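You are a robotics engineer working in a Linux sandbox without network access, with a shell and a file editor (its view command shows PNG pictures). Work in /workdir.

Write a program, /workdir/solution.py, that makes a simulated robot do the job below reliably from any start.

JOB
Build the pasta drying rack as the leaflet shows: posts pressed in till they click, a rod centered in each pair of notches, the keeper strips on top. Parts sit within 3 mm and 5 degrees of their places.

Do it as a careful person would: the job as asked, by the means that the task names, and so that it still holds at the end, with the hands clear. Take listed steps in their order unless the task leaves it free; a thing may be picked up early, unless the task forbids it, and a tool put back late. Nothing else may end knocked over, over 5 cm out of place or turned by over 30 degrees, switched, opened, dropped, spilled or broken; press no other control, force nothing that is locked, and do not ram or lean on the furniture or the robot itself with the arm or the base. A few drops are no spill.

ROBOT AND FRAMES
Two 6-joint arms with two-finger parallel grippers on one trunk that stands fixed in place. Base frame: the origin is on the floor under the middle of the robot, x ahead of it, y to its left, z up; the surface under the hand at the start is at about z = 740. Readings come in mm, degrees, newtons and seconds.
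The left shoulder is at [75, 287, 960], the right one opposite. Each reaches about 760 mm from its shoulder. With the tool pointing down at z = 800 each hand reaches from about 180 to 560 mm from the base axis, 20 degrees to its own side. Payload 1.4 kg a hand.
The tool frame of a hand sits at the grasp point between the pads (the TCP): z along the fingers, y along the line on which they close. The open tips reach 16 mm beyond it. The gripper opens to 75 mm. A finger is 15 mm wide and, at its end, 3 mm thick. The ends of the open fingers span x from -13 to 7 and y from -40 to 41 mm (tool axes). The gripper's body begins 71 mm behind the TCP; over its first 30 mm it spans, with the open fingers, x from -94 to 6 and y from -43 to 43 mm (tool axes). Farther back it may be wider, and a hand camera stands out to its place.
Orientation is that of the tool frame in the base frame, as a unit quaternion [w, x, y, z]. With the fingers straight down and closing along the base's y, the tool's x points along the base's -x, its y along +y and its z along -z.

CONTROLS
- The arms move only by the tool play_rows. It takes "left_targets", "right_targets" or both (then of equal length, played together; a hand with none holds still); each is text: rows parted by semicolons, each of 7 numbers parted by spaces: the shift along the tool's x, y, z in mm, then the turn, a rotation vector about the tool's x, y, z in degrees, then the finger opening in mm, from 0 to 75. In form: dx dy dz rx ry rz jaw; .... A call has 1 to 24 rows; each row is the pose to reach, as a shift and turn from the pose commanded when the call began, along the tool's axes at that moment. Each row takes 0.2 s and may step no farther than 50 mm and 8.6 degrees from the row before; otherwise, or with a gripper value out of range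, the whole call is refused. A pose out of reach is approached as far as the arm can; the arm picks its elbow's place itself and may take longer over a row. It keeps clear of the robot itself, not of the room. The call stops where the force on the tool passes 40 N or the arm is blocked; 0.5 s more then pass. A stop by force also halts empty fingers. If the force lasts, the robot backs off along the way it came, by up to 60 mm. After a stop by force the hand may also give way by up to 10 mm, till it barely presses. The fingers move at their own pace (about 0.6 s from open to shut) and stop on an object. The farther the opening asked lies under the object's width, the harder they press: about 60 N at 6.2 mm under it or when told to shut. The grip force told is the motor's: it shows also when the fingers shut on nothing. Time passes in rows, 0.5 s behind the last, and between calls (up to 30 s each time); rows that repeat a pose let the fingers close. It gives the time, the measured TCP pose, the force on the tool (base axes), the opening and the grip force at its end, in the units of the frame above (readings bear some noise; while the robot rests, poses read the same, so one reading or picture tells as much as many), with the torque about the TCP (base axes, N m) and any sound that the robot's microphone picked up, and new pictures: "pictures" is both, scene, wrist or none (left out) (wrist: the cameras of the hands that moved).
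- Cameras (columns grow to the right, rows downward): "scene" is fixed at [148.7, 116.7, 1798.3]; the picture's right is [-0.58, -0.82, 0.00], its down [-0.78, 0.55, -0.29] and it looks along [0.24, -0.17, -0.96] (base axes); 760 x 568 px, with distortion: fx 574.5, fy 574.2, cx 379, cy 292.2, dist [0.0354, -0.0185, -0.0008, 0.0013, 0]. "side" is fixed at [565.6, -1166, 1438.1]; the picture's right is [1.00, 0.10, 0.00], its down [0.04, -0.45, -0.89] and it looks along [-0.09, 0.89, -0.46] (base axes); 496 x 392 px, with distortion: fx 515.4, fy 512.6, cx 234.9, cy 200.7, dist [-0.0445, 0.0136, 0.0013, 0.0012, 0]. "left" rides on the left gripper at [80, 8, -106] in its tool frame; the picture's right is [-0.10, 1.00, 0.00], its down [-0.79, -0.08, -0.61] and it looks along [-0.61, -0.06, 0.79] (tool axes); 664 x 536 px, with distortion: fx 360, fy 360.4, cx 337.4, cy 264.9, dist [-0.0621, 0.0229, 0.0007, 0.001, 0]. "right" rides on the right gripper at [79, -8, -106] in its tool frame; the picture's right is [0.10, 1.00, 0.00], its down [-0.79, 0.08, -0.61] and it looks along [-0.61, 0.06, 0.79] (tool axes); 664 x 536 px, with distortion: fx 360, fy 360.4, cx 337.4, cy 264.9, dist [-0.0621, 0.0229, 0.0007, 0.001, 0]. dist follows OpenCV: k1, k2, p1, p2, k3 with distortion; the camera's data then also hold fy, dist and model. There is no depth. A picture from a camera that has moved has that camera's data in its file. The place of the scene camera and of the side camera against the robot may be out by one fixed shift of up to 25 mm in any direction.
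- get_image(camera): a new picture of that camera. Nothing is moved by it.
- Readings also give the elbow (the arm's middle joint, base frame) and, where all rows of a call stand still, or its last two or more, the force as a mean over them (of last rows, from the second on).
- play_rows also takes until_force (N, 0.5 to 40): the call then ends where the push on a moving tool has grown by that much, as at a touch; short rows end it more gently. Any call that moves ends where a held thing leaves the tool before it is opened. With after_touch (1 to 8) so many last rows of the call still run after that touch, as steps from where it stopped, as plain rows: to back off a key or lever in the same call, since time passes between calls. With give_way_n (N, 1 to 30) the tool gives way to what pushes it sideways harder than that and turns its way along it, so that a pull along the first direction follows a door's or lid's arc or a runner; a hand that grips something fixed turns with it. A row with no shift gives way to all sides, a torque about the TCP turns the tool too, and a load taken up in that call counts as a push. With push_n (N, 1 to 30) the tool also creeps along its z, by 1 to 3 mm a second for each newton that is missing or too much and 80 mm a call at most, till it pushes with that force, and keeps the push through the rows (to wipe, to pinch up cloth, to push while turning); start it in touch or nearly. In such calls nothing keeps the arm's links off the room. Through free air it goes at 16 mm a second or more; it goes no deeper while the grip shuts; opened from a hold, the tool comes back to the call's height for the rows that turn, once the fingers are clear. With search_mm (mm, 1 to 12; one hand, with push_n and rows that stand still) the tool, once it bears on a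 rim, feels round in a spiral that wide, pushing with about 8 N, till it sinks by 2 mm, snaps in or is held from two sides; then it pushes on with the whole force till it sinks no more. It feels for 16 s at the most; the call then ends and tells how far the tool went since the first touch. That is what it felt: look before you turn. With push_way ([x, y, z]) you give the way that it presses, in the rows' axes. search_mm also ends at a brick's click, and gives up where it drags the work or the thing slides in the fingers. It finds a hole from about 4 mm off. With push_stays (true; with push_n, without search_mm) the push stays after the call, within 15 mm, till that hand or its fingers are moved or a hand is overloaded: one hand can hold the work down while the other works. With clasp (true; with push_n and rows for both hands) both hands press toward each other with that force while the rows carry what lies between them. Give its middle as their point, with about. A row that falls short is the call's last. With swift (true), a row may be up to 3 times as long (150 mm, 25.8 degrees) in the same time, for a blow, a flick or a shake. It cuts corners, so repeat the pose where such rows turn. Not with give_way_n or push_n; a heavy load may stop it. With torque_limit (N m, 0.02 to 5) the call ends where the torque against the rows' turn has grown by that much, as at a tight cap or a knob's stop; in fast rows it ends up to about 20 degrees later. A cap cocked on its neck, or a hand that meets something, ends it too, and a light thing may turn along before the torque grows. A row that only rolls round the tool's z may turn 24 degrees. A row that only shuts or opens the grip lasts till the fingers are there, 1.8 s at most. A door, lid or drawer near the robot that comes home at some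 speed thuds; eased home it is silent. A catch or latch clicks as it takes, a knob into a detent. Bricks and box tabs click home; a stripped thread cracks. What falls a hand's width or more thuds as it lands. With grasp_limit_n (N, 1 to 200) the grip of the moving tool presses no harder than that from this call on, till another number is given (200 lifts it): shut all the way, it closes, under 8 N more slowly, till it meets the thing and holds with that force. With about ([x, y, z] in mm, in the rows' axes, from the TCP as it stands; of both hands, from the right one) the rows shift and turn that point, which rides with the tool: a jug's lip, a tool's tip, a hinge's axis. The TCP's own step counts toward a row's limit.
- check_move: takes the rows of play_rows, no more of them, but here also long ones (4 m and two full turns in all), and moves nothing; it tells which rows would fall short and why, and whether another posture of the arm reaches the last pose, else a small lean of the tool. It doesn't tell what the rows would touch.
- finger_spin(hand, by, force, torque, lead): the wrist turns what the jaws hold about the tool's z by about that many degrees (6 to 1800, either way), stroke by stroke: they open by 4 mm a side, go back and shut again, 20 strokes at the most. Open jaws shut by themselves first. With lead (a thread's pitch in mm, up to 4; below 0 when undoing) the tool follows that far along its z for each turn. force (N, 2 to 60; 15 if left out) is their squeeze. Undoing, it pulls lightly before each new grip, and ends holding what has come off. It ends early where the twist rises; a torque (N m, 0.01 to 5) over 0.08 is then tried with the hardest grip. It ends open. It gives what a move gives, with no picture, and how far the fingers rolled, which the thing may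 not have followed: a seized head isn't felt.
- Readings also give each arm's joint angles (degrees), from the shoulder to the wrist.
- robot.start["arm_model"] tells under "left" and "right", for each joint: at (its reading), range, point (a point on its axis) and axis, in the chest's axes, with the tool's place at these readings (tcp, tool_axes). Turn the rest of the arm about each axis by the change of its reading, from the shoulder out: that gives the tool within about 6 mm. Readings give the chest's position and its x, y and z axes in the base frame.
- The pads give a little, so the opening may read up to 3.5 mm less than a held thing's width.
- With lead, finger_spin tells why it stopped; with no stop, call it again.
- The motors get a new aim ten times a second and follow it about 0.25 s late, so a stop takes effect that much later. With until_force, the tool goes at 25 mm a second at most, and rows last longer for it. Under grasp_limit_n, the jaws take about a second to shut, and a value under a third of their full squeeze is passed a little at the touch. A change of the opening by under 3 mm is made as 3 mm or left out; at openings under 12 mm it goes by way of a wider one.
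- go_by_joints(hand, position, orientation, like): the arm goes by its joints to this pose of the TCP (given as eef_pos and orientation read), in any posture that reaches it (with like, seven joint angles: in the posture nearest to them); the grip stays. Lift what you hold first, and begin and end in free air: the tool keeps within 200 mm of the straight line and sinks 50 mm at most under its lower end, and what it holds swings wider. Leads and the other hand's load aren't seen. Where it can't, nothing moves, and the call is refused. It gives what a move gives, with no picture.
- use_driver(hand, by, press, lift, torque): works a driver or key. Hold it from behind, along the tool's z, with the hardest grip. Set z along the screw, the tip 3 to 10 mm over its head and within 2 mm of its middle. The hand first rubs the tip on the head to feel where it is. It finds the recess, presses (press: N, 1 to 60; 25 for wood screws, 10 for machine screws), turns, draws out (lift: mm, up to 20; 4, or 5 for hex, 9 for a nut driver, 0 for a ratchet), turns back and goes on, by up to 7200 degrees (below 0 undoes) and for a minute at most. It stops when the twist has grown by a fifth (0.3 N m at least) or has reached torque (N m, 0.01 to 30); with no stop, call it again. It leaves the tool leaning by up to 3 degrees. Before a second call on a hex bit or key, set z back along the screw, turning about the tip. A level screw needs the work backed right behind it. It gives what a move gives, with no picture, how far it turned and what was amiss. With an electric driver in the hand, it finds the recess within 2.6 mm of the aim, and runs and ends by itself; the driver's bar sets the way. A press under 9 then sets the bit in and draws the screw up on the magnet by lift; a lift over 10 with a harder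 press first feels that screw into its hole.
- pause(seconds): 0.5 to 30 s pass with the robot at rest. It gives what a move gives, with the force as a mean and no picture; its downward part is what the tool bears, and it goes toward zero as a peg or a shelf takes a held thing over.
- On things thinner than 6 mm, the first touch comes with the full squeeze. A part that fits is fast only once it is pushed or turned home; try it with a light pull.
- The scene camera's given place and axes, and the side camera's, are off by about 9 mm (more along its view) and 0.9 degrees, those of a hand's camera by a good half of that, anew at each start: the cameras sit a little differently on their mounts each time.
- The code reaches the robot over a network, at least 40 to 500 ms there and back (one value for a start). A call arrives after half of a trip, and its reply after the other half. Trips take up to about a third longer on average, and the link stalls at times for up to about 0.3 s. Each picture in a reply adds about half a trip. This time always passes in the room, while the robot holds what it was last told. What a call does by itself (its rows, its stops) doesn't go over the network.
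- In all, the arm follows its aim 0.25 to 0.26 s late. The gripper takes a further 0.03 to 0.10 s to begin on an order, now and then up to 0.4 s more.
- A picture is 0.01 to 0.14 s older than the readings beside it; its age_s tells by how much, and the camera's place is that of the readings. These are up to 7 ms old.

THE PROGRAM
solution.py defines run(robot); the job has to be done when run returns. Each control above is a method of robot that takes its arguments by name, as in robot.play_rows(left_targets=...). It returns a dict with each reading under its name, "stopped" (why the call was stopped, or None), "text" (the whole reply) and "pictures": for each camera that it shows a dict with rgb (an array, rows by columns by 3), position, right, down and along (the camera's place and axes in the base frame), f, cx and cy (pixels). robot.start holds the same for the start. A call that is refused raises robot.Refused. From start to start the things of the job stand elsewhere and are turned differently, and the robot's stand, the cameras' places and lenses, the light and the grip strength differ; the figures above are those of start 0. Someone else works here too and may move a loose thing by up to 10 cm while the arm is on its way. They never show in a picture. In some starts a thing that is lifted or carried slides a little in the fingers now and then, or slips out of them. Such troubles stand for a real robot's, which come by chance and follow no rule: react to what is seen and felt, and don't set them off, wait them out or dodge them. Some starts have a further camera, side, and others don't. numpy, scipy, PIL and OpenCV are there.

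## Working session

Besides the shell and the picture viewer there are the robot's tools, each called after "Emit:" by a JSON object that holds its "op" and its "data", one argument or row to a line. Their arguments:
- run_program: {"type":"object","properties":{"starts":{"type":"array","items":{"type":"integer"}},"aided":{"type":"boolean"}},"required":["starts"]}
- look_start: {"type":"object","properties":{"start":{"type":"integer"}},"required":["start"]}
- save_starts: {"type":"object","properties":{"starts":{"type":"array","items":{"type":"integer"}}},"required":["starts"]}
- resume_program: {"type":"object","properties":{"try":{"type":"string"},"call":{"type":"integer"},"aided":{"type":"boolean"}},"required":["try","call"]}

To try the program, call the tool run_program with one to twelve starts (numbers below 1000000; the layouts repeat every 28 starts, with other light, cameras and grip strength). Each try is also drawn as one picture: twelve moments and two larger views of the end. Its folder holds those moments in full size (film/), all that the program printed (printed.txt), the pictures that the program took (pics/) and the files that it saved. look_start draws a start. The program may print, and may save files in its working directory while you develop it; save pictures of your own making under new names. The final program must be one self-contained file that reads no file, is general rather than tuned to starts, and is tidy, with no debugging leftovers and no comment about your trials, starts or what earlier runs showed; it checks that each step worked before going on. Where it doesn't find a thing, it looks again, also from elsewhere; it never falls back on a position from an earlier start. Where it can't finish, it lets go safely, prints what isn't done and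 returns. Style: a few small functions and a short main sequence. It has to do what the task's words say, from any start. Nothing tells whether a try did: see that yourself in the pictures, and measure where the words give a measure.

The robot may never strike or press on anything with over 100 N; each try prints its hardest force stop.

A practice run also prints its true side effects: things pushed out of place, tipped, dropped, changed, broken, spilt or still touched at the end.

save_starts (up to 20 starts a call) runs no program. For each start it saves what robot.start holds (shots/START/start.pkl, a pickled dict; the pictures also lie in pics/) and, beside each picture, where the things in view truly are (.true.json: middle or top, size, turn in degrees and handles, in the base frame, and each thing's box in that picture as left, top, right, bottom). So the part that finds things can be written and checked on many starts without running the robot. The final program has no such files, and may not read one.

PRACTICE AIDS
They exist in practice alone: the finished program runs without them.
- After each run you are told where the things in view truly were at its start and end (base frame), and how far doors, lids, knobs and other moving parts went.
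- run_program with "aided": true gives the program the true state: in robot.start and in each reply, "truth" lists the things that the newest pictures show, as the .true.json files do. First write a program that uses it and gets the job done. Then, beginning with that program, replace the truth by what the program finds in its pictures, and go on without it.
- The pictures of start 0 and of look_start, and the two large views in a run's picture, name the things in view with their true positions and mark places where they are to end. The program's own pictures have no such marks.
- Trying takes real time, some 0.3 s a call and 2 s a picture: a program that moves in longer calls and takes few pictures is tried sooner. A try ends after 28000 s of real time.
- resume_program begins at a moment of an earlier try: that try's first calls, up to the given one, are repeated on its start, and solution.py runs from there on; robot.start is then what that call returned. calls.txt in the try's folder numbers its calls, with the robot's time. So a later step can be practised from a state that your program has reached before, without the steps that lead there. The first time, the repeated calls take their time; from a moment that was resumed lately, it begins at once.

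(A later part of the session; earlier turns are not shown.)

```bash
cd /workdir/src; cat a_geometry.py b_shapes.py c_estimate.py
```

```text
"""Builds the pasta drying rack: posts, rails, rods, keeper strips.

One estimate holds the poses of all parts and the errors of both arms and all cameras. Every
picture refines it, by fitting the edges of the parts' models. Units: mm, degrees, newtons.
"""
import copy
import itertools
from collections import namedtuple

import cv2
import numpy as np
from numpy.linalg import inv, norm
from scipy.spatial.distance import cdist
from scipy.spatial.transform import Rotation

X, Y, Z = np.eye(3)
RANDOM = np.random.default_rng(0)


class Trouble(Exception):
    """A step did not work out."""


# ---------------------------------------------------------------- geometry

def pose(at=(0, 0, 0), turn=(0, 0, 0)):
    T = np.eye(4)
    T[:3, :3], T[:3, 3] = Rotation.from_rotvec(np.array(turn, float), degrees=True).as_matrix(), at
    return T


def turned(*turn):
    return pose(turn=turn)


def shifted(*at):
    return pose(at)


def turn_of(T):
    return Rotation.from_matrix(T[:3, :3]).as_rotvec(degrees=True)


def offset(A, B):
    """Shift and turn from pose A to pose B, in A's axes."""
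    D = inv(A) @ B
    return np.r_[D[:3, 3], turn_of(D)]


def apply(T, points):
    return np.asarray(points) @ np.swapaxes(T[..., :3, :3], -1, -2) + (T[..., None, :3, 3] if T.ndim > 2 else T[:3, 3])


def unit(v):
    return v / np.maximum(norm(v, axis=-1, keepdims=True), 1e-9)


def ramp(x, low, high):
    return np.clip((x - low) / (high - low), 0, 1)


def between(A, B, n):
    """n poses on the straight way from A to B, ending at B."""
    d = offset(A, B)
    return np.array([A @ pose(d[:3] * f, d[3:] * f) for f in np.arange(1, n + 1) / n])


# ---------------------------------------------------------------- the arm's links

LINKS = [((0, 0, 0), 2), ((20, 0, 0), 1), ((0, 0, 264), 1), ((245, 0, 60), 1), ((74, 0, 0), 2), ((0, 0, 0), 0)]
TOOL = pose((166.3, 0, -44), (0, 90, 0))
HAND_MIDDLE = -35, 0, -110
JOINT_LOW = np.array([-110, -88, -62, -88, -88, -118])
JOINT_HIGH = np.array([110, 118, 85, 88, 88, 118])


def link_poses(q):
    """Poses of the six links and the tool, seen from the shoulder, for one or many postures."""
    q = np.radians(q)
    T, out = np.eye(4), []
    for k, (at, axis) in enumerate(LINKS):
        i, j = (axis + 1) % 3, (axis + 2) % 3
        L = np.tile(np.eye(4), q.shape[:-1] + (1, 1))
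        L[..., :3, 3] = at
        L[..., i, i] = L[..., j, j] = np.cos(q[..., k])
        L[..., j, i], L[..., i, j] = np.sin(q[..., k]), -np.sin(q[..., k])
        T = T @ L
        out.append(T)
    return np.array(out + [T @ TOOL])


def joint_angles(T):
    """Postures for one or many tool poses, seen from the shoulder; nan beyond the arm's length."""
    x, z = T[..., :3, 0], T[..., :3, 2]
    wrist = T[..., :3, 3] - 44 * x - 166.3 * z
    swing = np.arctan2(wrist[..., 1], wrist[..., 0])
    ahead = np.stack([np.cos(swing), np.sin(swing), 0 * swing], -1)
    left = np.cross(Z, ahead)
    yaw = np.arcsin(np.clip((z * left).sum(-1), -1, 1))
    pitch = np.arctan2(-z[..., 2], (z * ahead).sum(-1))
    r = (wrist * ahead).sum(-1) - 20 - 74 * np.cos(pitch)
    h = wrist[..., 2] + 74 * np.sin(pitch)
    d, upper, fore = np.hypot(r, h), 264, np.hypot(245, 60)
    with np.errstate(invalid='ignore'):
        lift = np.pi / 2 - np.arctan2(h, r) - np.arccos((upper ** 2 + d ** 2 - fore ** 2) / (2 * upper * d))
        bend = np.pi / 2 + np.arctan2(60, 245) - np.arccos((upper ** 2 + fore ** 2 - d ** 2) / (2 * upper * fore))
    up = ahead * np.sin(pitch)[..., None] + Z * np.cos(pitch)[..., None]
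    roll = np.arctan2((T[..., :3, 1] * up).sum(-1), -(x * up).sum(-1))
    return np.degrees(np.stack([swing, lift, bend, pitch - lift - bend, yaw, roll], -1))


def leeway(q):
    """Degrees left to the nearest joint limit."""
    return np.nan_to_num(np.minimum(q - JOINT_LOW, JOINT_HIGH - q), nan=-90).min(-1)


def jacobian(q, point=(0, 0, 0)):
    """How far a point, given in the tool's axes, goes for each joint's turn (mm per rad)."""
    links = link_poses(q)
    point = (links[6] @ [*point, 1])[..., :3]
    return np.stack([np.cross(T[..., :3, axis], point - T[..., :3, 3]) for T, (_, axis) in zip(links, LINKS)], -1)


# ---------------------------------------------------------------- models of the things

TABLE = 740                 # height of the table top
SPAN, GAUGE = 160, 62       # the posts' places along and across the base
DECK = 26.7                 # top of the base over the table
TENON, BARREL, PIN = 16, 190, 42
HOLDER = 24                 # height of the block that the posts come in
CRADLE = 18                 # height of the rods' middles as they come
PITCH = 32                  # from notch to notch
UP = turned(0, -90, 0)      # stands a thing on its end
RAIL_LEVEL = DECK + BARREL
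SEATS = {'post': [shifted(x, y, DECK) @ UP for y in (GAUGE, -GAUGE) for x in (SPAN, -SPAN)],
         'rail': [shifted(0, y, RAIL_LEVEL + 11) for y in (-GAUGE, GAUGE)],
         'rod': [pose((PITCH * k, 0, RAIL_LEVEL + 16), 90 * Z) for k in range(-4, 5)],
         'strip': [shifted(0, y, RAIL_LEVEL + 28) for y in (-GAUGE, GAUGE)]}
OUTLINE, CREASE, HOLE, GLOSSY = range(4)    # sorts of edges; glossy: the outline of dark wood, which may look grey


class Shape:
    """Edges for fitting to pictures, and solids that hide and obstruct. The long axis is x."""

    def __init__(self, kind):
        self.kind = kind
        self.edges = np.zeros((0, 13))      # point, tangent, normals of the two faces, sort
        self.rings = np.zeros((0, 3))       # round bodies: x, radius, slope
        self.solids = np.zeros((0, 7))      # low corner, high corner, round or not

    def line(self, a, b, face, other, margin=1.5):
        a, way = np.array(a, float), np.subtract(b, a)
        steps = np.linspace(margin, norm(way) - margin, max(2, int(norm(way) / (2 if norm(way) < 30 else 4))))
        self.edges = np.r_[self.edges, [[*(a + s * unit(way)), *unit(way), *face, *other, OUTLINE] for s in steps]]

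    def circle(self, middle, radius, face, sort):
        for angle in range(0, 360, 15):
            out = apply(pose(turn=face * angle), Y)
            side = -out if sort == HOLE else out
            self.edges = np.r_[self.edges, [[*(middle + radius * out), *np.cross(face, out), *face, *side, sort]]]

    def solid(self, low, high, round_=False):
        self.solids = np.r_[self.solids, [[*low, *high, round_]]]
        return self

    def box(self, low, high):
        ends, axes = np.array([low, high], float), np.eye(3)
        for i, u, v in itertools.product(range(3), (0, 1), (0, 1)):
            j, k = (i + 1) % 3, (i + 2) % 3
            corner = axes[j] * ends[u] + axes[k] * ends[v]
            self.line(*(corner + axes[i] * ends), axes[j] * (2 * u - 1), axes[k] * (2 * v - 1))
        return self.solid(low, high)

    def barrel(self, x0, x1, r0, r1=None):
        r1, n = r1 or r0, max(2, int((x1 - x0) / 3))
        f = (np.arange(n) + .5) / n
        self.rings = np.r_[self.rings, np.c_[x0 + f * (x1 - x0), r0 + f * (r1 - r0), np.full(n, (r1 - r0) / (x1 - x0))]]
        return self.solid((x0, -min(r0, r1), -min(r0, r1)), (x1, min(r0, r1), min(r0, r1)), True)

    def balls(self):
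        if self.kind == 'post':
            return np.r_[beads((6 - TENON, 0, 0), (BARREL + PIN - 6, 0, 0), 6), beads((8, 0, 0), (BARREL - 8, 0, 0), 12)]
        length, width = self.solids[:, 3:5].max(0)
        return beads((width - length, 0, 0), (length - width, 0, 0), width + 1)

    def seen_from(self, eye):
        """Points, tangents, outward directions and sorts of the edges that face the eye."""
        at, tangent, face, other = np.split(self.edges[:, :12], 4, 1)
        sort, view = self.edges[:, 12].astype(int), unit(eye - at)
        a, b = (view * face).sum(1), (view * other).sum(1)
        out = np.where((sort == HOLE)[:, None], other, face + other)
        sort = np.where((sort == OUTLINE) & (np.minimum(a, b) > .02), CREASE, sort)
        keep = np.choose(sort, [np.maximum(a, b) > .1, np.minimum(a, b) > .1, a > .2])
        sort[(sort == OUTLINE) & (self.kind == 'strip')] = GLOSSY
        found = [(at[keep], tangent[keep], out[keep], sort[keep])]
        x, radius, slope = self.rings.T
        for sign in (-1, 1):
            graze = np.arccos(np.clip((radius + slope * (eye[0] - x)) / norm(eye[1:]), -1, 1))
            angle = np.arctan2(eye[2], eye[1]) + sign * graze
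            out = np.c_[0 * x, np.cos(angle), np.sin(angle)]
            found.append((out * radius[:, None] + np.outer(x, X), X + out * slope[:, None], out, np.full(len(x), OUTLINE)))
        return [np.concatenate(column) for column in zip(*found)]

    def hides(self, points, eye):
        way = eye - points
        way[np.abs(way) < 1e-6] = 1e-6
        hidden = np.zeros(len(points), bool)
        for *corners, round_ in self.solids:
            a, b = (np.add(corners[:3], .4) - points) / way, (np.add(corners[3:], -.4) - points) / way
            enter, leave = np.minimum(a, b).max(1), np.maximum(a, b).min(1)
            if round_:
                square = (way[:, 1:] ** 2).sum(1)
                middle = -(points[:, 1:] * way[:, 1:]).sum(1) / square
                half = middle ** 2 - ((points[:, 1:] ** 2).sum(1) - (corners[5] - .4) ** 2) / square
                half = np.sign(half) * np.sqrt(np.abs(half))
                enter, leave = np.maximum(enter, middle - half), np.minimum(leave, middle + half)
            hidden |= (leave > enter) & (leave > 0) & (enter < 1)
        return hidden


def base_shape():
    shape = Shape('base').box((-180, -85, 3), (180, 85, DECK))
    for x, y in itertools.product((-SPAN, SPAN), (-GAUGE, GAUGE)):
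        shape.circle(np.array([x, y, DECK]), 6.25, Z, HOLE)
    return shape


def post_shape():
    shape = Shape('post').barrel(-TENON, 0, 6).barrel(0, BARREL, 11)
    shape.barrel(BARREL, BARREL + PIN - 6, 6).barrel(BARREL + PIN - 6, BARREL + PIN, 6, 3.5)
    for x, radius, face in ((-TENON, 6, -X), (0, 11, -X), (BARREL, 11, X), (BARREL + PIN, 3.5, X)):
        shape.circle(x * X, radius, face, OUTLINE)
    return shape


def rail_shape():
    shape = Shape('rail').solid((-180, -11, -11), (180, 11, -1))
    cuts = [-180] + [PITCH * k + e * 6.5 for k in range(-4, 5) for e in (-1, 1)] + [180]
    for a, b in zip(cuts[::2], cuts[1::2]):
        shape.solid((a, -11, -1), (b, 11, 11))
    for e in (-1, 1):
        shape.line((-180, 11 * e, -11), (180, 11 * e, -11), -Z, e * Y)
        for f in (-1, 1):
            shape.line((180 * e, -11, 11 * f), (180 * e, 11, 11 * f), f * Z, e * X)
            shape.line((180 * e, 11 * f, -11), (180 * e, 11 * f, 11), e * X, f * Y)
            shape.circle(np.array([SPAN * e, 0, 11 * f]), 6.55, f * Z, HOLE)
        for k, (a, b) in enumerate(zip(cuts, cuts[1:])):
            shape.line((a, 11 * e, (11, -1)[k % 2]), (b, 11 * e, (11, -1)[k % 2]), Z, e * Y, 3)
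            for x, face in ((a, X), (b, -X)) if k % 2 else ():
                shape.line((x, 11 * e, -1), (x, 11 * e, 9), face, e * Y)
    return shape


def rod_shape():
    shape = Shape('rod').barrel(-110, 110, 6)
    for face in (-X, X):
        shape.circle(110 * face, 6, face, OUTLINE)
    return shape


def strip_shape():
    shape = Shape('strip').box((-180, -11, -6), (180, 11, 6))
    for x, face in itertools.product((-SPAN, SPAN), (-Z, Z)):
        shape.circle(x * X + 6 * face, 6.5, face, HOLE)
    return shape


def holder_shape():
    return Shape('holder').box((-135, -35, 0), (135, 35, HOLDER))


def beads(a, b, radius, last_radius=None):
    """Balls (x, y, z, radius) in a row from a to b."""
    ends = np.array([[*a, radius], [*b, last_radius or radius]], float)
    return np.linspace(*ends, int(norm(np.subtract(b, a)) / ends[:, 3].mean() / 1.1) + 2)


# The robot's body as balls: on the links by their numbers, on the hand, and on a finger, whose pad is at y = 0.
LINK_BALLS = [(1, beads((0, 0, 155), (0, 0, 264), 45)),
              (2, beads((20, 0, 45), (245, 0, 60), 42, 38)),
              (3, beads((74, 0, 0), (74, 0, 60), 39))]
FIRST_OF_WRIST, FIRST_OF_HAND = np.cumsum([len(balls) for _, balls in LINK_BALLS])[1:]
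HAND_BALLS = np.concatenate([beads((-44, 0, -170), (-44, 0, -110), 33),
                             *[beads((x, -32, -86), (x, 32, -86), 19) for x in (-79, -56, -32, -9)],
                             beads((-10, 0, -125), (70, 0, -115), 12), [[85, 0, -113, 24], [-78, 0, -108, 20]]])
FINGER_BALLS = np.concatenate([beads((3, 1, 13.5), (3, 2, -4), 2.5, 3.5), beads((-5, 1, 13.5), (-12, 2, -4), 2.5, 3.5),
                               beads((1, 3, -10), (-3, 12, -64), 5, 13), beads((-13, 3, -10), (-74, 12, -66), 5, 13),
                               beads((-16, 5, -28), (-38, 12, -64), 8, 13)])
FINGER_CORNERS = np.array([(x, y, z) for xs, ys, z in (((-7, 6), (0, 3), 16), ((-85, 7), (0, 21), -71))
                           for x in xs for y in ys])


# ---------------------------------------------------------------- the estimate

class Estimate:
    """An extended Kalman filter. Its members own the unknowns, it keeps their covariance."""

    def __init__(self):
        self.covariance, self.first_doubt, self.members = np.zeros((0, 0)), np.zeros(0), []

    def add(self, member, doubt):
        n = len(self.covariance)
        self.members.append(member)
        self.covariance, self.first_doubt = np.pad(self.covariance, (0, len(doubt))), np.r_[self.first_doubt, doubt]
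        index = np.arange(n, n + len(doubt))
        self.forget(index)
        return index

    def forget(self, index):
        self.fade(index, 0, self.first_doubt[index])

    def fade(self, index, keep, doubt):
        """Keep that share of what is known of these unknowns, and add doubt."""
        self.covariance[index] *= keep
        self.covariance[:, index] *= keep
        self.covariance[index, index] += np.square(doubt) + 1e-8

    def correct(self, change):
        for member in self.members:
            member.correct(change[member.index])


class Frame:
    """A pose with six unknowns (shift and turn in its own axes), riding on its parent."""

    def __init__(self, estimate, local, doubt, parent=None):
        self.estimate, self.local, self.parent = estimate, local, parent
        self.index = estimate.add(self, np.broadcast_to(doubt, 6))

    def pose(self):
        return self.parent.pose() @ self.local if self.parent else self.local

    def put(self, T, doubt, parent=None):
        self.local, self.parent = inv(parent.pose()) @ T if parent else T, parent
        self.estimate.fade(self.index, 0, doubt)

    def blur(self, doubt, about=np.zeros(3)):
        """Allow for a shift, and a turn about this point, that may have happened unseen."""
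        G = np.block([[np.eye(3), np.radians(np.cross(np.eye(3), about))], [np.zeros((3, 3)), np.eye(3)]]) * doubt
        self.estimate.covariance[np.ix_(self.index, self.index)] += G @ G.T

    def correct(self, change):
        self.local = self.local @ pose(change[:3], change[3:])

    def slopes(self, points, ways):
        """How far points that ride on this frame go along these ways, for each unknown."""
        T = self.pose()
        J = self.parent.slopes(points, ways) if self.parent else np.zeros((len(points), len(self.estimate.covariance)))
        J[:, self.index] += np.c_[ways @ T[:3, :3], np.radians(np.cross(points - T[:3, 3], ways)) @ T[:3, :3]]
        return J


class Part(Frame):
    def __init__(self, estimate, shape):
        super().__init__(estimate, turned(0, 0, 90), 0)
        self.shape, self.kind = shape, shape.kind
        self.known = False      # whether the pose can be trusted
        self.seat = None        # the place in the rack that it fills
        self.clicked = False
        self.setbacks = 0       # failed tries at taking hold of it; they call for another grasp or another part

    def lose(self):
        self.put(self.pose(), 0, None if isinstance(self.parent, Arm) else self.parent)
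        self.known = False


class Arm:
    """An arm's readings and commands, and the unknown errors between its readings and its true joints."""
    SLACK = .05
    PLAY = np.array([.15, .06, .02, .02, .04, .03])         # half of each joint's backlash

    def __init__(self, estimate, name, start):
        self.estimate, self.name, self.side = estimate, name, 1 if name == 'left' else -1
        self.root = shifted(60, 300 * self.side, 960)
        self.shoulder = Frame(estimate, self.root, [9, 9, 9, .5, .5, .5])
        doubt = np.r_[1, 1.3, 1.3, 3, 3, 2,                  # zero points
                      0, .25, .2, .25, .2, .1,               # sag
                      .05, .03, .03, .03, .04, .04,          # backlash
                      [self.SLACK] * 6]                      # the rest, anew in each posture
        self.errors, self.index = np.r_[np.zeros(12), -self.PLAY, np.zeros(6)], estimate.add(self, doubt)
        self.flank = np.zeros(6)        # where the motors stand in their backlash, from -1 to 1
        self.bias = np.zeros(6)         # added to the commands, going by the last miss
        self.q, self.command, self.held = None, None, None
        self.read(start)
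        self.opening, self.parked = 75, self.out_of_view(start['pictures']['scene']['position'])
        mount = inv(self.root @ link_poses(self.q)[6]) @ camera_pose(start['pictures'][name])
        self.camera = Frame(estimate, mount, [4, 4, 4, .4, .4, .4], self)

    @property
    def rest(self):
        """The posture drawn back from over the table; less so with a part in the hand."""
        return np.array([40 * self.side, -35, 15, 60, 0, 0.]) if self.held else self.parked

    def out_of_view(self, eye):
        """The folded posture that hides least of the table from this eye."""
        table = np.array(list(itertools.product(range(170, 660, 20), range(-560, 661, 20), [TABLE])))
        postures = [np.array([swing * self.side, -45, 33, 60, 0, 0.]) for swing in (45, 55, 65, 75, 85)]
        return max(postures, key=lambda posture: in_sight(table, eye, self.all_balls(posture), []).sum())

    def read(self, reply):
        angles = np.delete(reply[self.name + '_joint angles'], 2) - [0, 0, 90, 0, 90, 0]
        q = angles * [-self.side, 1, 1, 1, self.side, -self.side]
        miss = reply[self.name + '_eef_pos'] - (self.root @ link_poses(q)[6])[:3, 3]
        J = np.radians(jacobian(q))
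        q = q + J.T @ np.linalg.solve(J @ J.T + 3 * np.eye(3), miss)
        if self.q is not None:
            keep = np.exp(-np.abs(q - self.q).max() / 15)
            self.errors[18:] *= keep
            self.estimate.fade(self.index[18:], keep, self.SLACK * np.sqrt(1 - keep ** 2))
            pull = (joint_angles(inv(self.root) @ self.command) - q) / self.friction(q) if self.command is not None else 0
            slight = np.abs(q - self.q) < 2 * self.PLAY + .1
            self.flank = np.clip(np.where(slight, self.flank + (q - self.q) / self.PLAY, 1.3 * pull), -1, 1)
        self.q, self.width = q, reply[self.name + '_gripper_width']
        self.force = np.array(reply.get(self.name + '_mean force', reply[self.name + '_contact_force']))  # DEV
        self.basis = self.error_basis(q, self.flank)
        self.correct(0)

    @staticmethod
    def error_basis(q, flank):
        weight = -jacobian(q, HAND_MIDDLE)[2] / [1, 400, 300, 120, 60, 20]
        return np.c_[np.eye(6), np.diag(weight), np.diag(flank), np.eye(6)]

    @staticmethod
    def friction(q):
        """By how much each joint trails its command; it grows with the load."""
        return [.24, .01, .26, .54, .37, .37] + np.abs(jacobian(q, HAND_MIDDLE)[2]) * [0, .0022, .0008, .0006, .0045, 0]

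    def correct(self, change):
        self.errors = self.errors + change
        self.joints = self.q + self.basis @ self.errors
        self.links = link_poses(self.joints)

    def pose(self):
        return self.shoulder.local @ self.links[6]

    def slopes(self, points, ways):
        J = self.shoulder.slopes(points, ways)
        for k, (T, (_, axis)) in enumerate(zip(self.shoulder.local @ self.links, LINKS)):
            J[:, self.index] += np.outer(np.radians(np.cross(points - T[:3, 3], ways) @ T[:3, axis]), self.basis[k])
        return J

    def posture(self, T):
        """True joint angles that bring the tool to T."""
        return joint_angles(inv(self.shoulder.local) @ T)

    def order(self, joints, way):
        """What to command for these true angles, reached turning this way; where the way is 0, the joint is left slack."""
        return joints - self.error_basis(joints, way) @ self.errors + way * (self.friction(joints) + way * self.bias)

    @staticmethod
    def yielding(joints, force, point=(0, 0, 0)):
        """By how much the soft joints give way when a point on the tool bears down with this force."""
        return -force * jacobian(joints, point)[..., 2, :] / STIFFNESS

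    def balls(self, joints=None, opening=None, root=None):
        """Middles (postures, balls, 3) and radii of the balls that make up the arm; the hand's come last."""
        root = self.shoulder.local if root is None else root
        links = root @ link_poses(np.atleast_2d(self.joints if joints is None else joints))
        finger = FINGER_BALLS + [0, (self.width if opening is None else opening) / 2, 0, 0]
        groups = LINK_BALLS + [(6, np.r_[HAND_BALLS, finger, finger * [1, -1, 1, 1]])]
        return (np.concatenate([apply(links[k], balls[:, :3]) for k, balls in groups], 1),
                np.concatenate([balls[:, 3] for _, balls in groups]))

    def bulk(self, postures, opening=None, cargo=True):
        """The same for the arm together with what it holds."""
        middles, radii = self.balls(postures, opening or max(self.width, self.opening))
        if cargo and self.held:
            balls = self.held.shape.balls()
            carried = self.shoulder.local @ link_poses(postures)[6] @ self.held.local
            middles, radii = np.concatenate([middles, apply(carried, balls[:, :3])], 1), np.r_[radii, balls[:, 3]]
        return middles, radii

    def all_balls(self, joints=None):
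        """Rows of x, y, z and radius."""
        middles, radii = self.balls(joints)
        return np.c_[middles.reshape(-1, 3), np.tile(radii, len(middles))]


# ---------------------------------------------------------------- pictures

TEAL = np.array([.605, 1, .97])


def camera_pose(picture):
    T = shifted(*picture['position'])
    T[:3, :3] = Rotation.from_matrix(np.c_[picture['right'], picture['down'], picture['along']]).as_matrix()
    return T


def project(picture, camera, points):
    local = apply(inv(camera), points)
    x, y = np.clip(local[:, :2] / np.maximum(local[:, 2:], 1e-3), -3, 3).T
    k1, k2, p1, p2 = picture.get('dist', np.zeros(4))[:4]
    r2 = x * x + y * y
    gain = 1 + k1 * np.minimum(r2, 2.5) + k2 * np.minimum(r2, 2.5) ** 2
    return np.c_[picture['cx'] + picture['f'] * (x * gain + 2 * p1 * x * y + p2 * (r2 + 2 * x * x)),
                 picture['cy'] + picture.get('fy', picture['f']) * (y * gain + p1 * (r2 + 2 * y * y) + 2 * p2 * x * y)]
```

```bash
cd /workdir/src; cat f_motion.py g_grasps.py
```

```text
# ---------------------------------------------------------------- the robot in its surroundings

STIFFNESS = np.array([80, 80, 80, 10, 10, 10]) * 1000 * np.pi / 180     # N mm per degree
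WEIGHT = {'post': .5, 'rail': .8, 'rod': .15, 'strip': .55}
EMPTY = 5                                                               # jaws shut further than this hold nothing
STRIDE = np.array([1.6, 1.6, 1.4, 1, .8, .6])                           # how much a joint's turn counts in a way's length
BODY = [(np.eye(4), (-200, -425, 797), (153, 425, 840), False), (np.eye(4), (-80, -40, 840), (20, 40, 1800), False),
        *[(pose((60, y, 0), (0, -90, 0)), (840, -48, -48), (990, 48, 48), True) for y in (-300, 300)]]


def gaps(points, solids):
    """Distance of each point from the nearest solid."""
    gap = np.full(points.shape[:-1], np.inf)
    for T, low, high, round_ in solids:
        d = np.abs((points - T[:3, 3]) @ T[:3, :3] - np.add(low, high) / 2)
        if round_:
            d[..., 1], d[..., 2] = np.hypot(d[..., 1], d[..., 2]), 0
        gap = np.minimum(gap, (np.maximum(d - np.subtract(high, low) / 2, 0) ** 2).sum(-1))
    return np.sqrt(gap)


class World:
    """The robot, what is known of the things around it, and the plain moves."""

    def __init__(self, robot):
        self.robot, self.estimate, self.clicks = robot, Estimate(), 0
        self.arms = {name: Arm(self.estimate, name, robot.start) for name in ('left', 'right')}
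        self.cameras = {name: arm.camera for name, arm in self.arms.items()}
        self.cameras['scene'] = Frame(self.estimate, camera_pose(robot.start['pictures']['scene']), [15, 15, 15, .7, .7, .7])
        shapes = [base_shape(), holder_shape(), *[post_shape()] * 4, *[rail_shape(), strip_shape()] * 2, *[rod_shape()] * 9]
        self.parts = [Part(self.estimate, shape) for shape in shapes]
        self.base, self.holder = self.parts[:2]
        self.table = None       # its front right and back left corners
        self.fixtures = {'table': (np.eye(4), (-500, -1500, 0), (1500, 1500, TABLE))}
        for arm in self.arms.values():
            self.anchor(arm)

    def other(self, arm):
        return self.arms['right' if arm.name == 'left' else 'left']

    def of_kind(self, kind):
        return [part for part in self.parts if part.kind == kind]

    def known(self):
        return [part for part in self.parts if part.known]

    def view(self, name):
        return View(self, name, self.robot.get_image(camera=name)['pictures'][name])

    def solids(self, skip=()):
        """Pose, low and high corner and roundness of all that may be hit."""
        solids = [(*box, False) for name, box in self.fixtures.items() if name not in skip]
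        for part in self.parts:
            if part.known and part not in skip:
                own = part.shape.solids
                own = own if part.kind == 'post' else [np.r_[own[:, :3].min(0), own[:, 3:].max(0)]]
                solids += [(part.pose(), solid[:3], solid[3:6], solid[6]) for solid in own]
        return solids

    def clearance(self, arm, postures, solids=None, opening=None, cargo=True, partner=None, spare=0):
        """How far the arm, and what it holds, stays from everything in these postures.

        partner gives balls to keep clear of in place of the other arm as it stands.
        """
        postures = np.atleast_2d(postures)
        middles, radii = arm.bulk(postures, opening, cargo)
        as_read, sizes = arm.balls(postures - arm.errors[:6], opening, arm.root)
        clear = np.minimum(gaps(middles, self.solids([arm.held]) if solids is None else solids) - spare, gaps(middles, BODY))
        clear = np.minimum((clear - radii)[:, 1:].min(1), (gaps(as_read, BODY) - sizes)[:, 1:].min(1) - 14)
        clear = np.minimum(clear, link_poses(postures * [0, 1, 1, 1, 1, 1])[4, :, 0, 3] - 50)    # the wrist stays ahead of the shoulder
        others = self.other(arm).all_balls() if partner is None else partner
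        for k, balls in enumerate(middles):
            own = cdist(balls[FIRST_OF_HAND + 2:], balls[:FIRST_OF_WRIST]) - radii[FIRST_OF_HAND + 2:, None] - radii[:FIRST_OF_WRIST]
            other = cdist(balls, others[:, :3]) - radii[:, None] - others[:, 3]
            clear[k] = min(clear[k], own.min() - 10, other.min(initial=np.inf) - 25)
        return clear

    def route(self, arm, goal, spare, tries):
        """Postures by which the arm gets to the goal without touching anything, or None."""
        ends, solids = np.array([arm.joints, goal]), self.solids([arm.held])
        at_ends = self.clearance(arm, ends, solids, spare=spare) - 2

        def free(a, b):
            way = np.linspace(a, b, int(norm((b - a) * STRIDE) / 3) + 2)
            need = np.minimum(18, (at_ends + (.6 + spare / 25) * cdist(way * STRIDE, ends * STRIDE)).min(1))
            return all((self.clearance(arm, way[k::4], solids, spare=spare) >= need[k::4]).all() for k in range(min(4, len(way))))

        def nearest(tree, posture):
            return min(tree, key=lambda way: norm((way[-1] - posture) * STRIDE))

        def shortened(way):
            last = next(k for k in range(len(way) - 1, 0, -1) if k == 1 or free(way[0], way[k]))
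            return [way[0]] + (way[last:] if last == len(way) - 1 else shortened(way[last:]))

        if free(*ends):
            return list(ends)
        trees = [[end] for end in ends[:, None].tolist()]
        for k in range(tries):
            lure = ends[0] + RANDOM.uniform() * (goal - ends[0]) + RANDOM.normal(0, RANDOM.uniform(10, 60), 6)
            lure = ends[k % 2] - [0, 40, 0, -10, 0, 0] if k < 4 else lure       # first try going over the top
            way = nearest(trees[k % 2], lure)
            step = way[-1] + unit((lure - way[-1]) * STRIDE) / STRIDE * RANDOM.uniform(8, 35)
            step = np.clip(step, JOINT_LOW + 4, JOINT_HIGH - 4)
            if free(np.array(way[-1]), step):
                trees[k % 2].append(way + [step])
                back = nearest(trees[1 - k % 2], step)
                if free(step, np.array(back[-1])):
                    way = list(np.array(way + [step] + back[::-1]))
                    return shortened(way[::-1] if k % 2 else way)

    def paced(self, arm, a, b):
        """Postures from a to b, a row each. The wrist trails, so the less room there is, the slower."""
        shares = np.linspace(0, 1, int(norm((b - a) * STRIDE) / 3) + 2)
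        way = a + np.outer(shares, b - a)
        middles, radii = arm.bulk(way[1:])
        speed = np.clip((gaps(middles, self.solids([arm.held])) - radii).min(1) / 80, .25, .9)
        rows = np.r_[0, np.cumsum(row_counts(link_poses(way)[6]) / speed + 1e-6)]
        return a + np.outer(np.interp(eased(rows[-1]), rows / rows[-1], shares), b - a)

    def take(self, reply):
        self.clicks += reply['text'].count('snap')
        for arm in self.arms.values():
            arm.read(reply)

    def anchor(self, arm):
        """Tell the arm to be where it is, so that the pose it is commanded to is known."""
        T = arm.root @ link_poses(arm.q)[6]
        reply = self.robot.go_by_joints(hand=arm.name, position=T[:3, 3].tolist(),
                                        orientation=np.roll(Rotation.from_matrix(T[:3, :3]).as_quat(), 1).tolist())
        arm.command = T
        self.take(reply)

    def send(self, commands, **options):
        """Play commanded poses, the same number for each arm."""
        while len(next(iter(commands.values()))):
            rows = {arm.name + '_targets': ';'.join(' '.join(f'{v:.3f}' for v in (*offset(arm.command, T), arm.opening))
                                                    for T in poses[:24]) for arm, poses in commands.items()}
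            reply = self.robot.play_rows(**rows, **options)
            for arm, poses in commands.items():
                arm.command = poses[:24][-1]
            self.take(reply)
            if reply['stopped'] or 'out of reach' in reply['text']:
                for arm in commands:
                    self.anchor(arm)
                raise Trouble(f'a move ended early: {reply["stopped"] or "out of reach"}')
            if any(arm.held and arm.width < EMPTY for arm in commands):
                raise Trouble('a part has slipped out')
            commands = {arm: poses[24:] for arm, poses in commands.items()}

    def follow(self, ways, forces=0, **options):
        """Lead arms through true postures, a row each, bearing down with these forces.

        The commands lead by what friction and load take.
        """
        commands = {}
        for arm, postures in ways.items():
            last, way, poses = arm.joints, np.zeros(6), [arm.command]
            for joints, force in zip(postures, np.broadcast_to(forces, len(postures))):
                moves = np.abs(joints - last) > .06
                way, last = np.where(moves, np.sign(joints - last), way), np.where(moves, joints, last)
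                q = arm.order(joints, way) + arm.yielding(joints, force)
                if arm.held:
                    q -= arm.yielding(joints, WEIGHT[arm.held.kind], arm.held.local[:3, 3])
                poses.append(arm.root @ link_poses(np.clip(q, JOINT_LOW, JOINT_HIGH))[6])
            commands[arm] = poses
        steps = np.max([row_counts(poses) for poses in commands.values()], 0)
        self.send({arm: [T for A, B, step in zip(poses, poses[1:], steps) for T in between(A, B, int(step) + 1)]
                   for arm, poses in commands.items()}, **options)

    def travel(self, arm, goal, may_ask=True):
        """Go to a posture through free air; the other arm may be asked to make way."""
        if not leeway(goal) > 0:
            raise Trouble(f'out of the {arm.name} arm\'s reach')
        self.unhook(arm)
        way = self.route(arm, goal, 22, 150) or self.route(arm, goal, 0, 1200)
        if way is None and may_ask:
            self.travel(self.other(arm), self.other(arm).rest, False)
            way = self.route(arm, goal, 0, 1200) or self.route(arm, goal, -9, 2400)
        if way is None:
            raise Trouble(f'no free way for the {arm.name} arm')
        arm.bias = np.zeros(6)
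        self.follow({arm: np.vstack([self.paced(arm, a, b) for a, b in zip(way, way[1:])] + [goal])})

    def unhook(self, arm):
        """Lift what the arm holds till it is clear of whatever it rests in."""
        for _ in range(4 if arm.held else 0):
            balls = arm.held.shape.balls()
            if (gaps(apply(arm.held.pose(), balls[:, :3]), self.solids([arm.held])) - balls[:, 3]).min() < 12:
                self.glide(arm, shifted(0, 0, 18) @ arm.pose())

    def glide(self, arm, goal, speed=60):
        """Go straight toward a pose of the tool, as far as the arm reaches."""
        A, d = arm.pose(), offset(arm.pose(), goal)
        shares = eased(5 * max(norm(d[:3]), 4 * norm(d[3:])) / speed)
        postures = np.r_[[arm.joints], arm.posture(np.array([A @ pose(d[:3] * f, d[3:] * f) for f in shares]))]
        postures = postures[np.minimum.accumulate(leeway(postures)) > min(0, leeway(arm.joints)) - 2]
        self.follow({arm: np.r_[postures[1:], postures[-1:]]})

    def aim(self, arm, goal, points=((0, 0, 16),)):
        """Glide through free air, and learn from what is missed.

        Each joint that moves adds its own scatter, so those that steer sideways rest if these points of the tool allow it.
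        """
        before, target = arm.joints, arm.posture(goal)
        plain = arm.shoulder.local @ link_poses(np.where([1, 0, 0, 0, 1, 1], before, target))[6]
        if norm(apply(plain, points) - apply(goal, points), axis=1).max() < .8 and norm(offset(plain, goal)[3:]) < .8:
            goal, target = plain, arm.posture(plain)
        self.glide(arm, goal)
        miss = np.clip(np.nan_to_num(target - arm.joints), -.8, .8)
        arm.bias = np.where(np.abs(target - before) > .1, (arm.bias + miss) / 2, arm.bias / 2)

    def jaws(self, arm, opening, **options):
        arm.opening = opening
        self.send({arm: [arm.command]}, **options)


def row_counts(poses):
    """How many rows each step from pose to pose takes at the least."""
    return np.array([np.max(norm(offset(A, B).reshape(2, 3), axis=1) / [49, 8.4]) for A, B in zip(poses, poses[1:])])


def eased(rows):
    """Shares of a way that takes so many rows at full speed, begun and ended gently."""
    steps = np.r_[.4, np.ones(int(rows)), .5, .2] if rows > 1 else np.r_[.7, .3]
    return np.cumsum(steps) / steps.sum()


# ---------------------------------------------------------------- choosing grasps

JAWS = {'post': (22, 40), 'rail': (22, 36), 'tooth': (19, 28), 'rod': (12, 23), 'strip': (22, 36)}
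STATIONS = {'post': (175, 155), 'rail': range(-80, 81, 32), 'rod': range(-36, 37, 12), 'strip': range(-75, 76, 25)}
BACK_OFF = {'post': 75, 'rail': 45, 'rod': 45, 'strip': 45}  # the hand comes and goes this far along its fingers
LIFT = 45
NO_BALLS = np.zeros((0, 4))


def jaws_for(kind, hold):
    """The width of what this hold closes on, and how wide the jaws open for it."""
    return JAWS['tooth' if kind == 'rail' and abs(hold[0, 1]) > .7 else kind]


def spins(kind):
    """Turns about a part's long axis that the jaws can make up for."""
    return np.array([turned(angle, 0, 0) for angle in (range(0, 360, 10) if kind in ('post', 'rod') else range(-21, 22, 7))])


def alike(kind, poses):
    """All the poses in which a part fills these places."""
    turns = spins(kind) if kind in ('post', 'rod') else np.eye(4)[None]
    turns = turns if kind == 'post' else np.r_[turns, turned(0, 0, 180) @ turns]
    return (np.reshape(poses, (-1, 1, 4, 4)) @ turns).reshape(-1, 4, 4)


def holds(part, stations):
    """Poses of the tool in a part's axes, and what speaks against each."""
    T, body = part.pose(), part.shape.balls()
    standing, tools, costs = T[2, 0] > .7, [], []
    for station, tilt, flip in itertools.product(stations, range(-85, 51, 5), (0, 180)):
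        if standing:
            depth, cost = 0, abs(stations[0] - station) / 40 + ((90 + tilt) / 35) ** 2
        else:
            sin, cos = np.abs(np.sin(np.radians(tilt))), np.cos(np.radians(tilt))
            in_cradle = part.kind == 'rod' and T[2, 3] > TABLE + 12 and abs(T[2, 3] - TABLE - DECK - 6) > 4
            depth = 7 if in_cradle else 16 + (8 * sin + 2.8 - part.shape.solids[:, 5].max()) / cos
            cost = ((station - np.mean(stations)) / 45) ** 2 + (tilt / 35) ** 2
        tool = pose(station * X, (0, 180 - tilt, 0)) @ pose(-depth * Z, flip * Z)
        room = cdist(apply(tool, HAND_BALLS[:, :3]), body[:, :3]) - HAND_BALLS[:, 3:] - body[:, 3]
        if room.min() > 3 and depth < 20:
            tools.append(tool)
            costs.append(cost)
    for station, tilt, flip in itertools.product(range(-80, 81, 32), range(-30, 31, 10), (-90, 90)) if part.kind == 'rail' else ():
        tools.append(pose((station, 0, 1.5 + abs(tilt) / 9), (180 + tilt, 0, 0)) @ pose(-16 * Z, flip * Z))     # by a tooth
        costs.append(12 + (station / 45) ** 2 + (tilt / 20) ** 2)
    return np.array(tools), np.array(costs) + RANDOM.uniform(1, 2, len(costs)) * part.setbacks


def raised(poses, rise):
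    """Poses lifted by so much, and out from under the robot's plate if they are near it."""
    poses = poses.copy()
    poses[..., :3, 3] += rise * Z + np.clip(220 - poses[..., :1, 3], 0, .6 * rise) * X
    return poses


def stages(arm, tools, back, rise):
    """Postures at these poses of the tool, backed off from them by half and in full, and raised."""
    return arm.posture(np.array([tools, tools @ shifted(0, 0, -back / 2), tools @ shifted(0, 0, -back), raised(tools, rise)]))


def strain(postures):
    """Grows toward the joints' limits, and is infinite at them."""
    room = np.nan_to_num(np.minimum(postures - JOINT_LOW, JOINT_HIGH - postures), nan=0)
    return np.where(room.min(-1) > 6, 10 * np.exp(-np.maximum(room, 0) / 9).sum(-1), np.inf)


def leaning(kind, poses):
    """What speaks against a grasp that comes at a lying part from the side."""
    return (8 if kind in ('post', 'rod') else 100) * np.maximum(0, 1 - poses[:, 2, 2] - np.abs(poses[:, 2, 0]))


Plan = namedtuple('Plan', 'cost arm part hold spin goal postures')


def plan_move(world, arm, part, goals, hover, tools, tool_costs, turns):
    """The best way for this arm to bring the part to one of the goals, or None."""
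    back = BACK_OFF[part.kind]
    postures = [stages(arm, part.pose() @ turns @ tools[:, None], back, LIFT), stages(arm, goals @ tools[:, None], back, hover)]
    costs = [strain(postures[0]).max(0) + leaning(part.kind, part.pose() @ turns), strain(postures[1]).max(0) + leaning(part.kind, goals)]
    if arm.held is part:
        postures[0][:], costs[0][:] = arm.joints, 0
    checked, solids = set(), world.solids([part])
    for _ in range(1500):
        total = tool_costs + costs[0].min(1) + costs[1].min(1)
        h = total.argmin()
        if np.isinf(total[h]):
            break
        choice = [(end, h, costs[end][h].argmin()) for end in (0, 1)]
        for end, _, k in [c for c in choice[arm.held is part:] if c not in checked]:
            checked.add((end, h, k))
            room = world.clearance(arm, postures[end][:, h, k], solids, jaws_for(part.kind, tools[h])[1], False, NO_BALLS)
            if (room < [1.5, 3, 6, 6]).any():
                costs[end][h, k] = np.inf
                break
        else:
            return Plan(total[h], arm, part, tools[h], turns[choice[0][2]], goals[choice[1][2]],
                        np.concatenate([postures[end][:, h, k] for end, _, k in choice]))


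def plan_grip(world, arm, post, stations, goal, pressing=False):
    """The best way for this arm to take hold of a post that stands in the base, and go with it to the goal."""
    tools, costs = holds(post, stations)
    tools, costs = (spins('post')[:, None] @ tools).reshape(-1, 4, 4), np.tile(costs, len(spins('post')))
    if pressing:
        costs = costs + np.nan_to_num(400 / utmost(arm.posture(post.pose() @ tools)))
    return plan_move(world, arm, post, goal[None], 0, tools, costs, np.eye(4)[None])


def utmost(postures):
    """The hardest push downward before a joint trails its command so far that the arm counts as blocked."""
    return 8.6 / np.abs(Arm.yielding(postures, 1)).max(-1)


def best_plan(world, parts, goals, hover):
    """The best way to bring one of the parts to one of the goals, or None."""
    plans = []
    for part, arm in itertools.product(parts, world.arms.values()):
        if arm.held is part:
            plans.append(plan_move(world, arm, part, goals, hover, inv(part.local)[None], np.zeros(1), np.eye(4)[None]))
        elif world.other(arm).held is not part:
            plans.append(plan_move(world, arm, part, goals, hover, *holds(part, STATIONS[part.kind]), spins(part.kind)))
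    return min(filter(None, plans), key=lambda plan: plan.cost, default=None)
```

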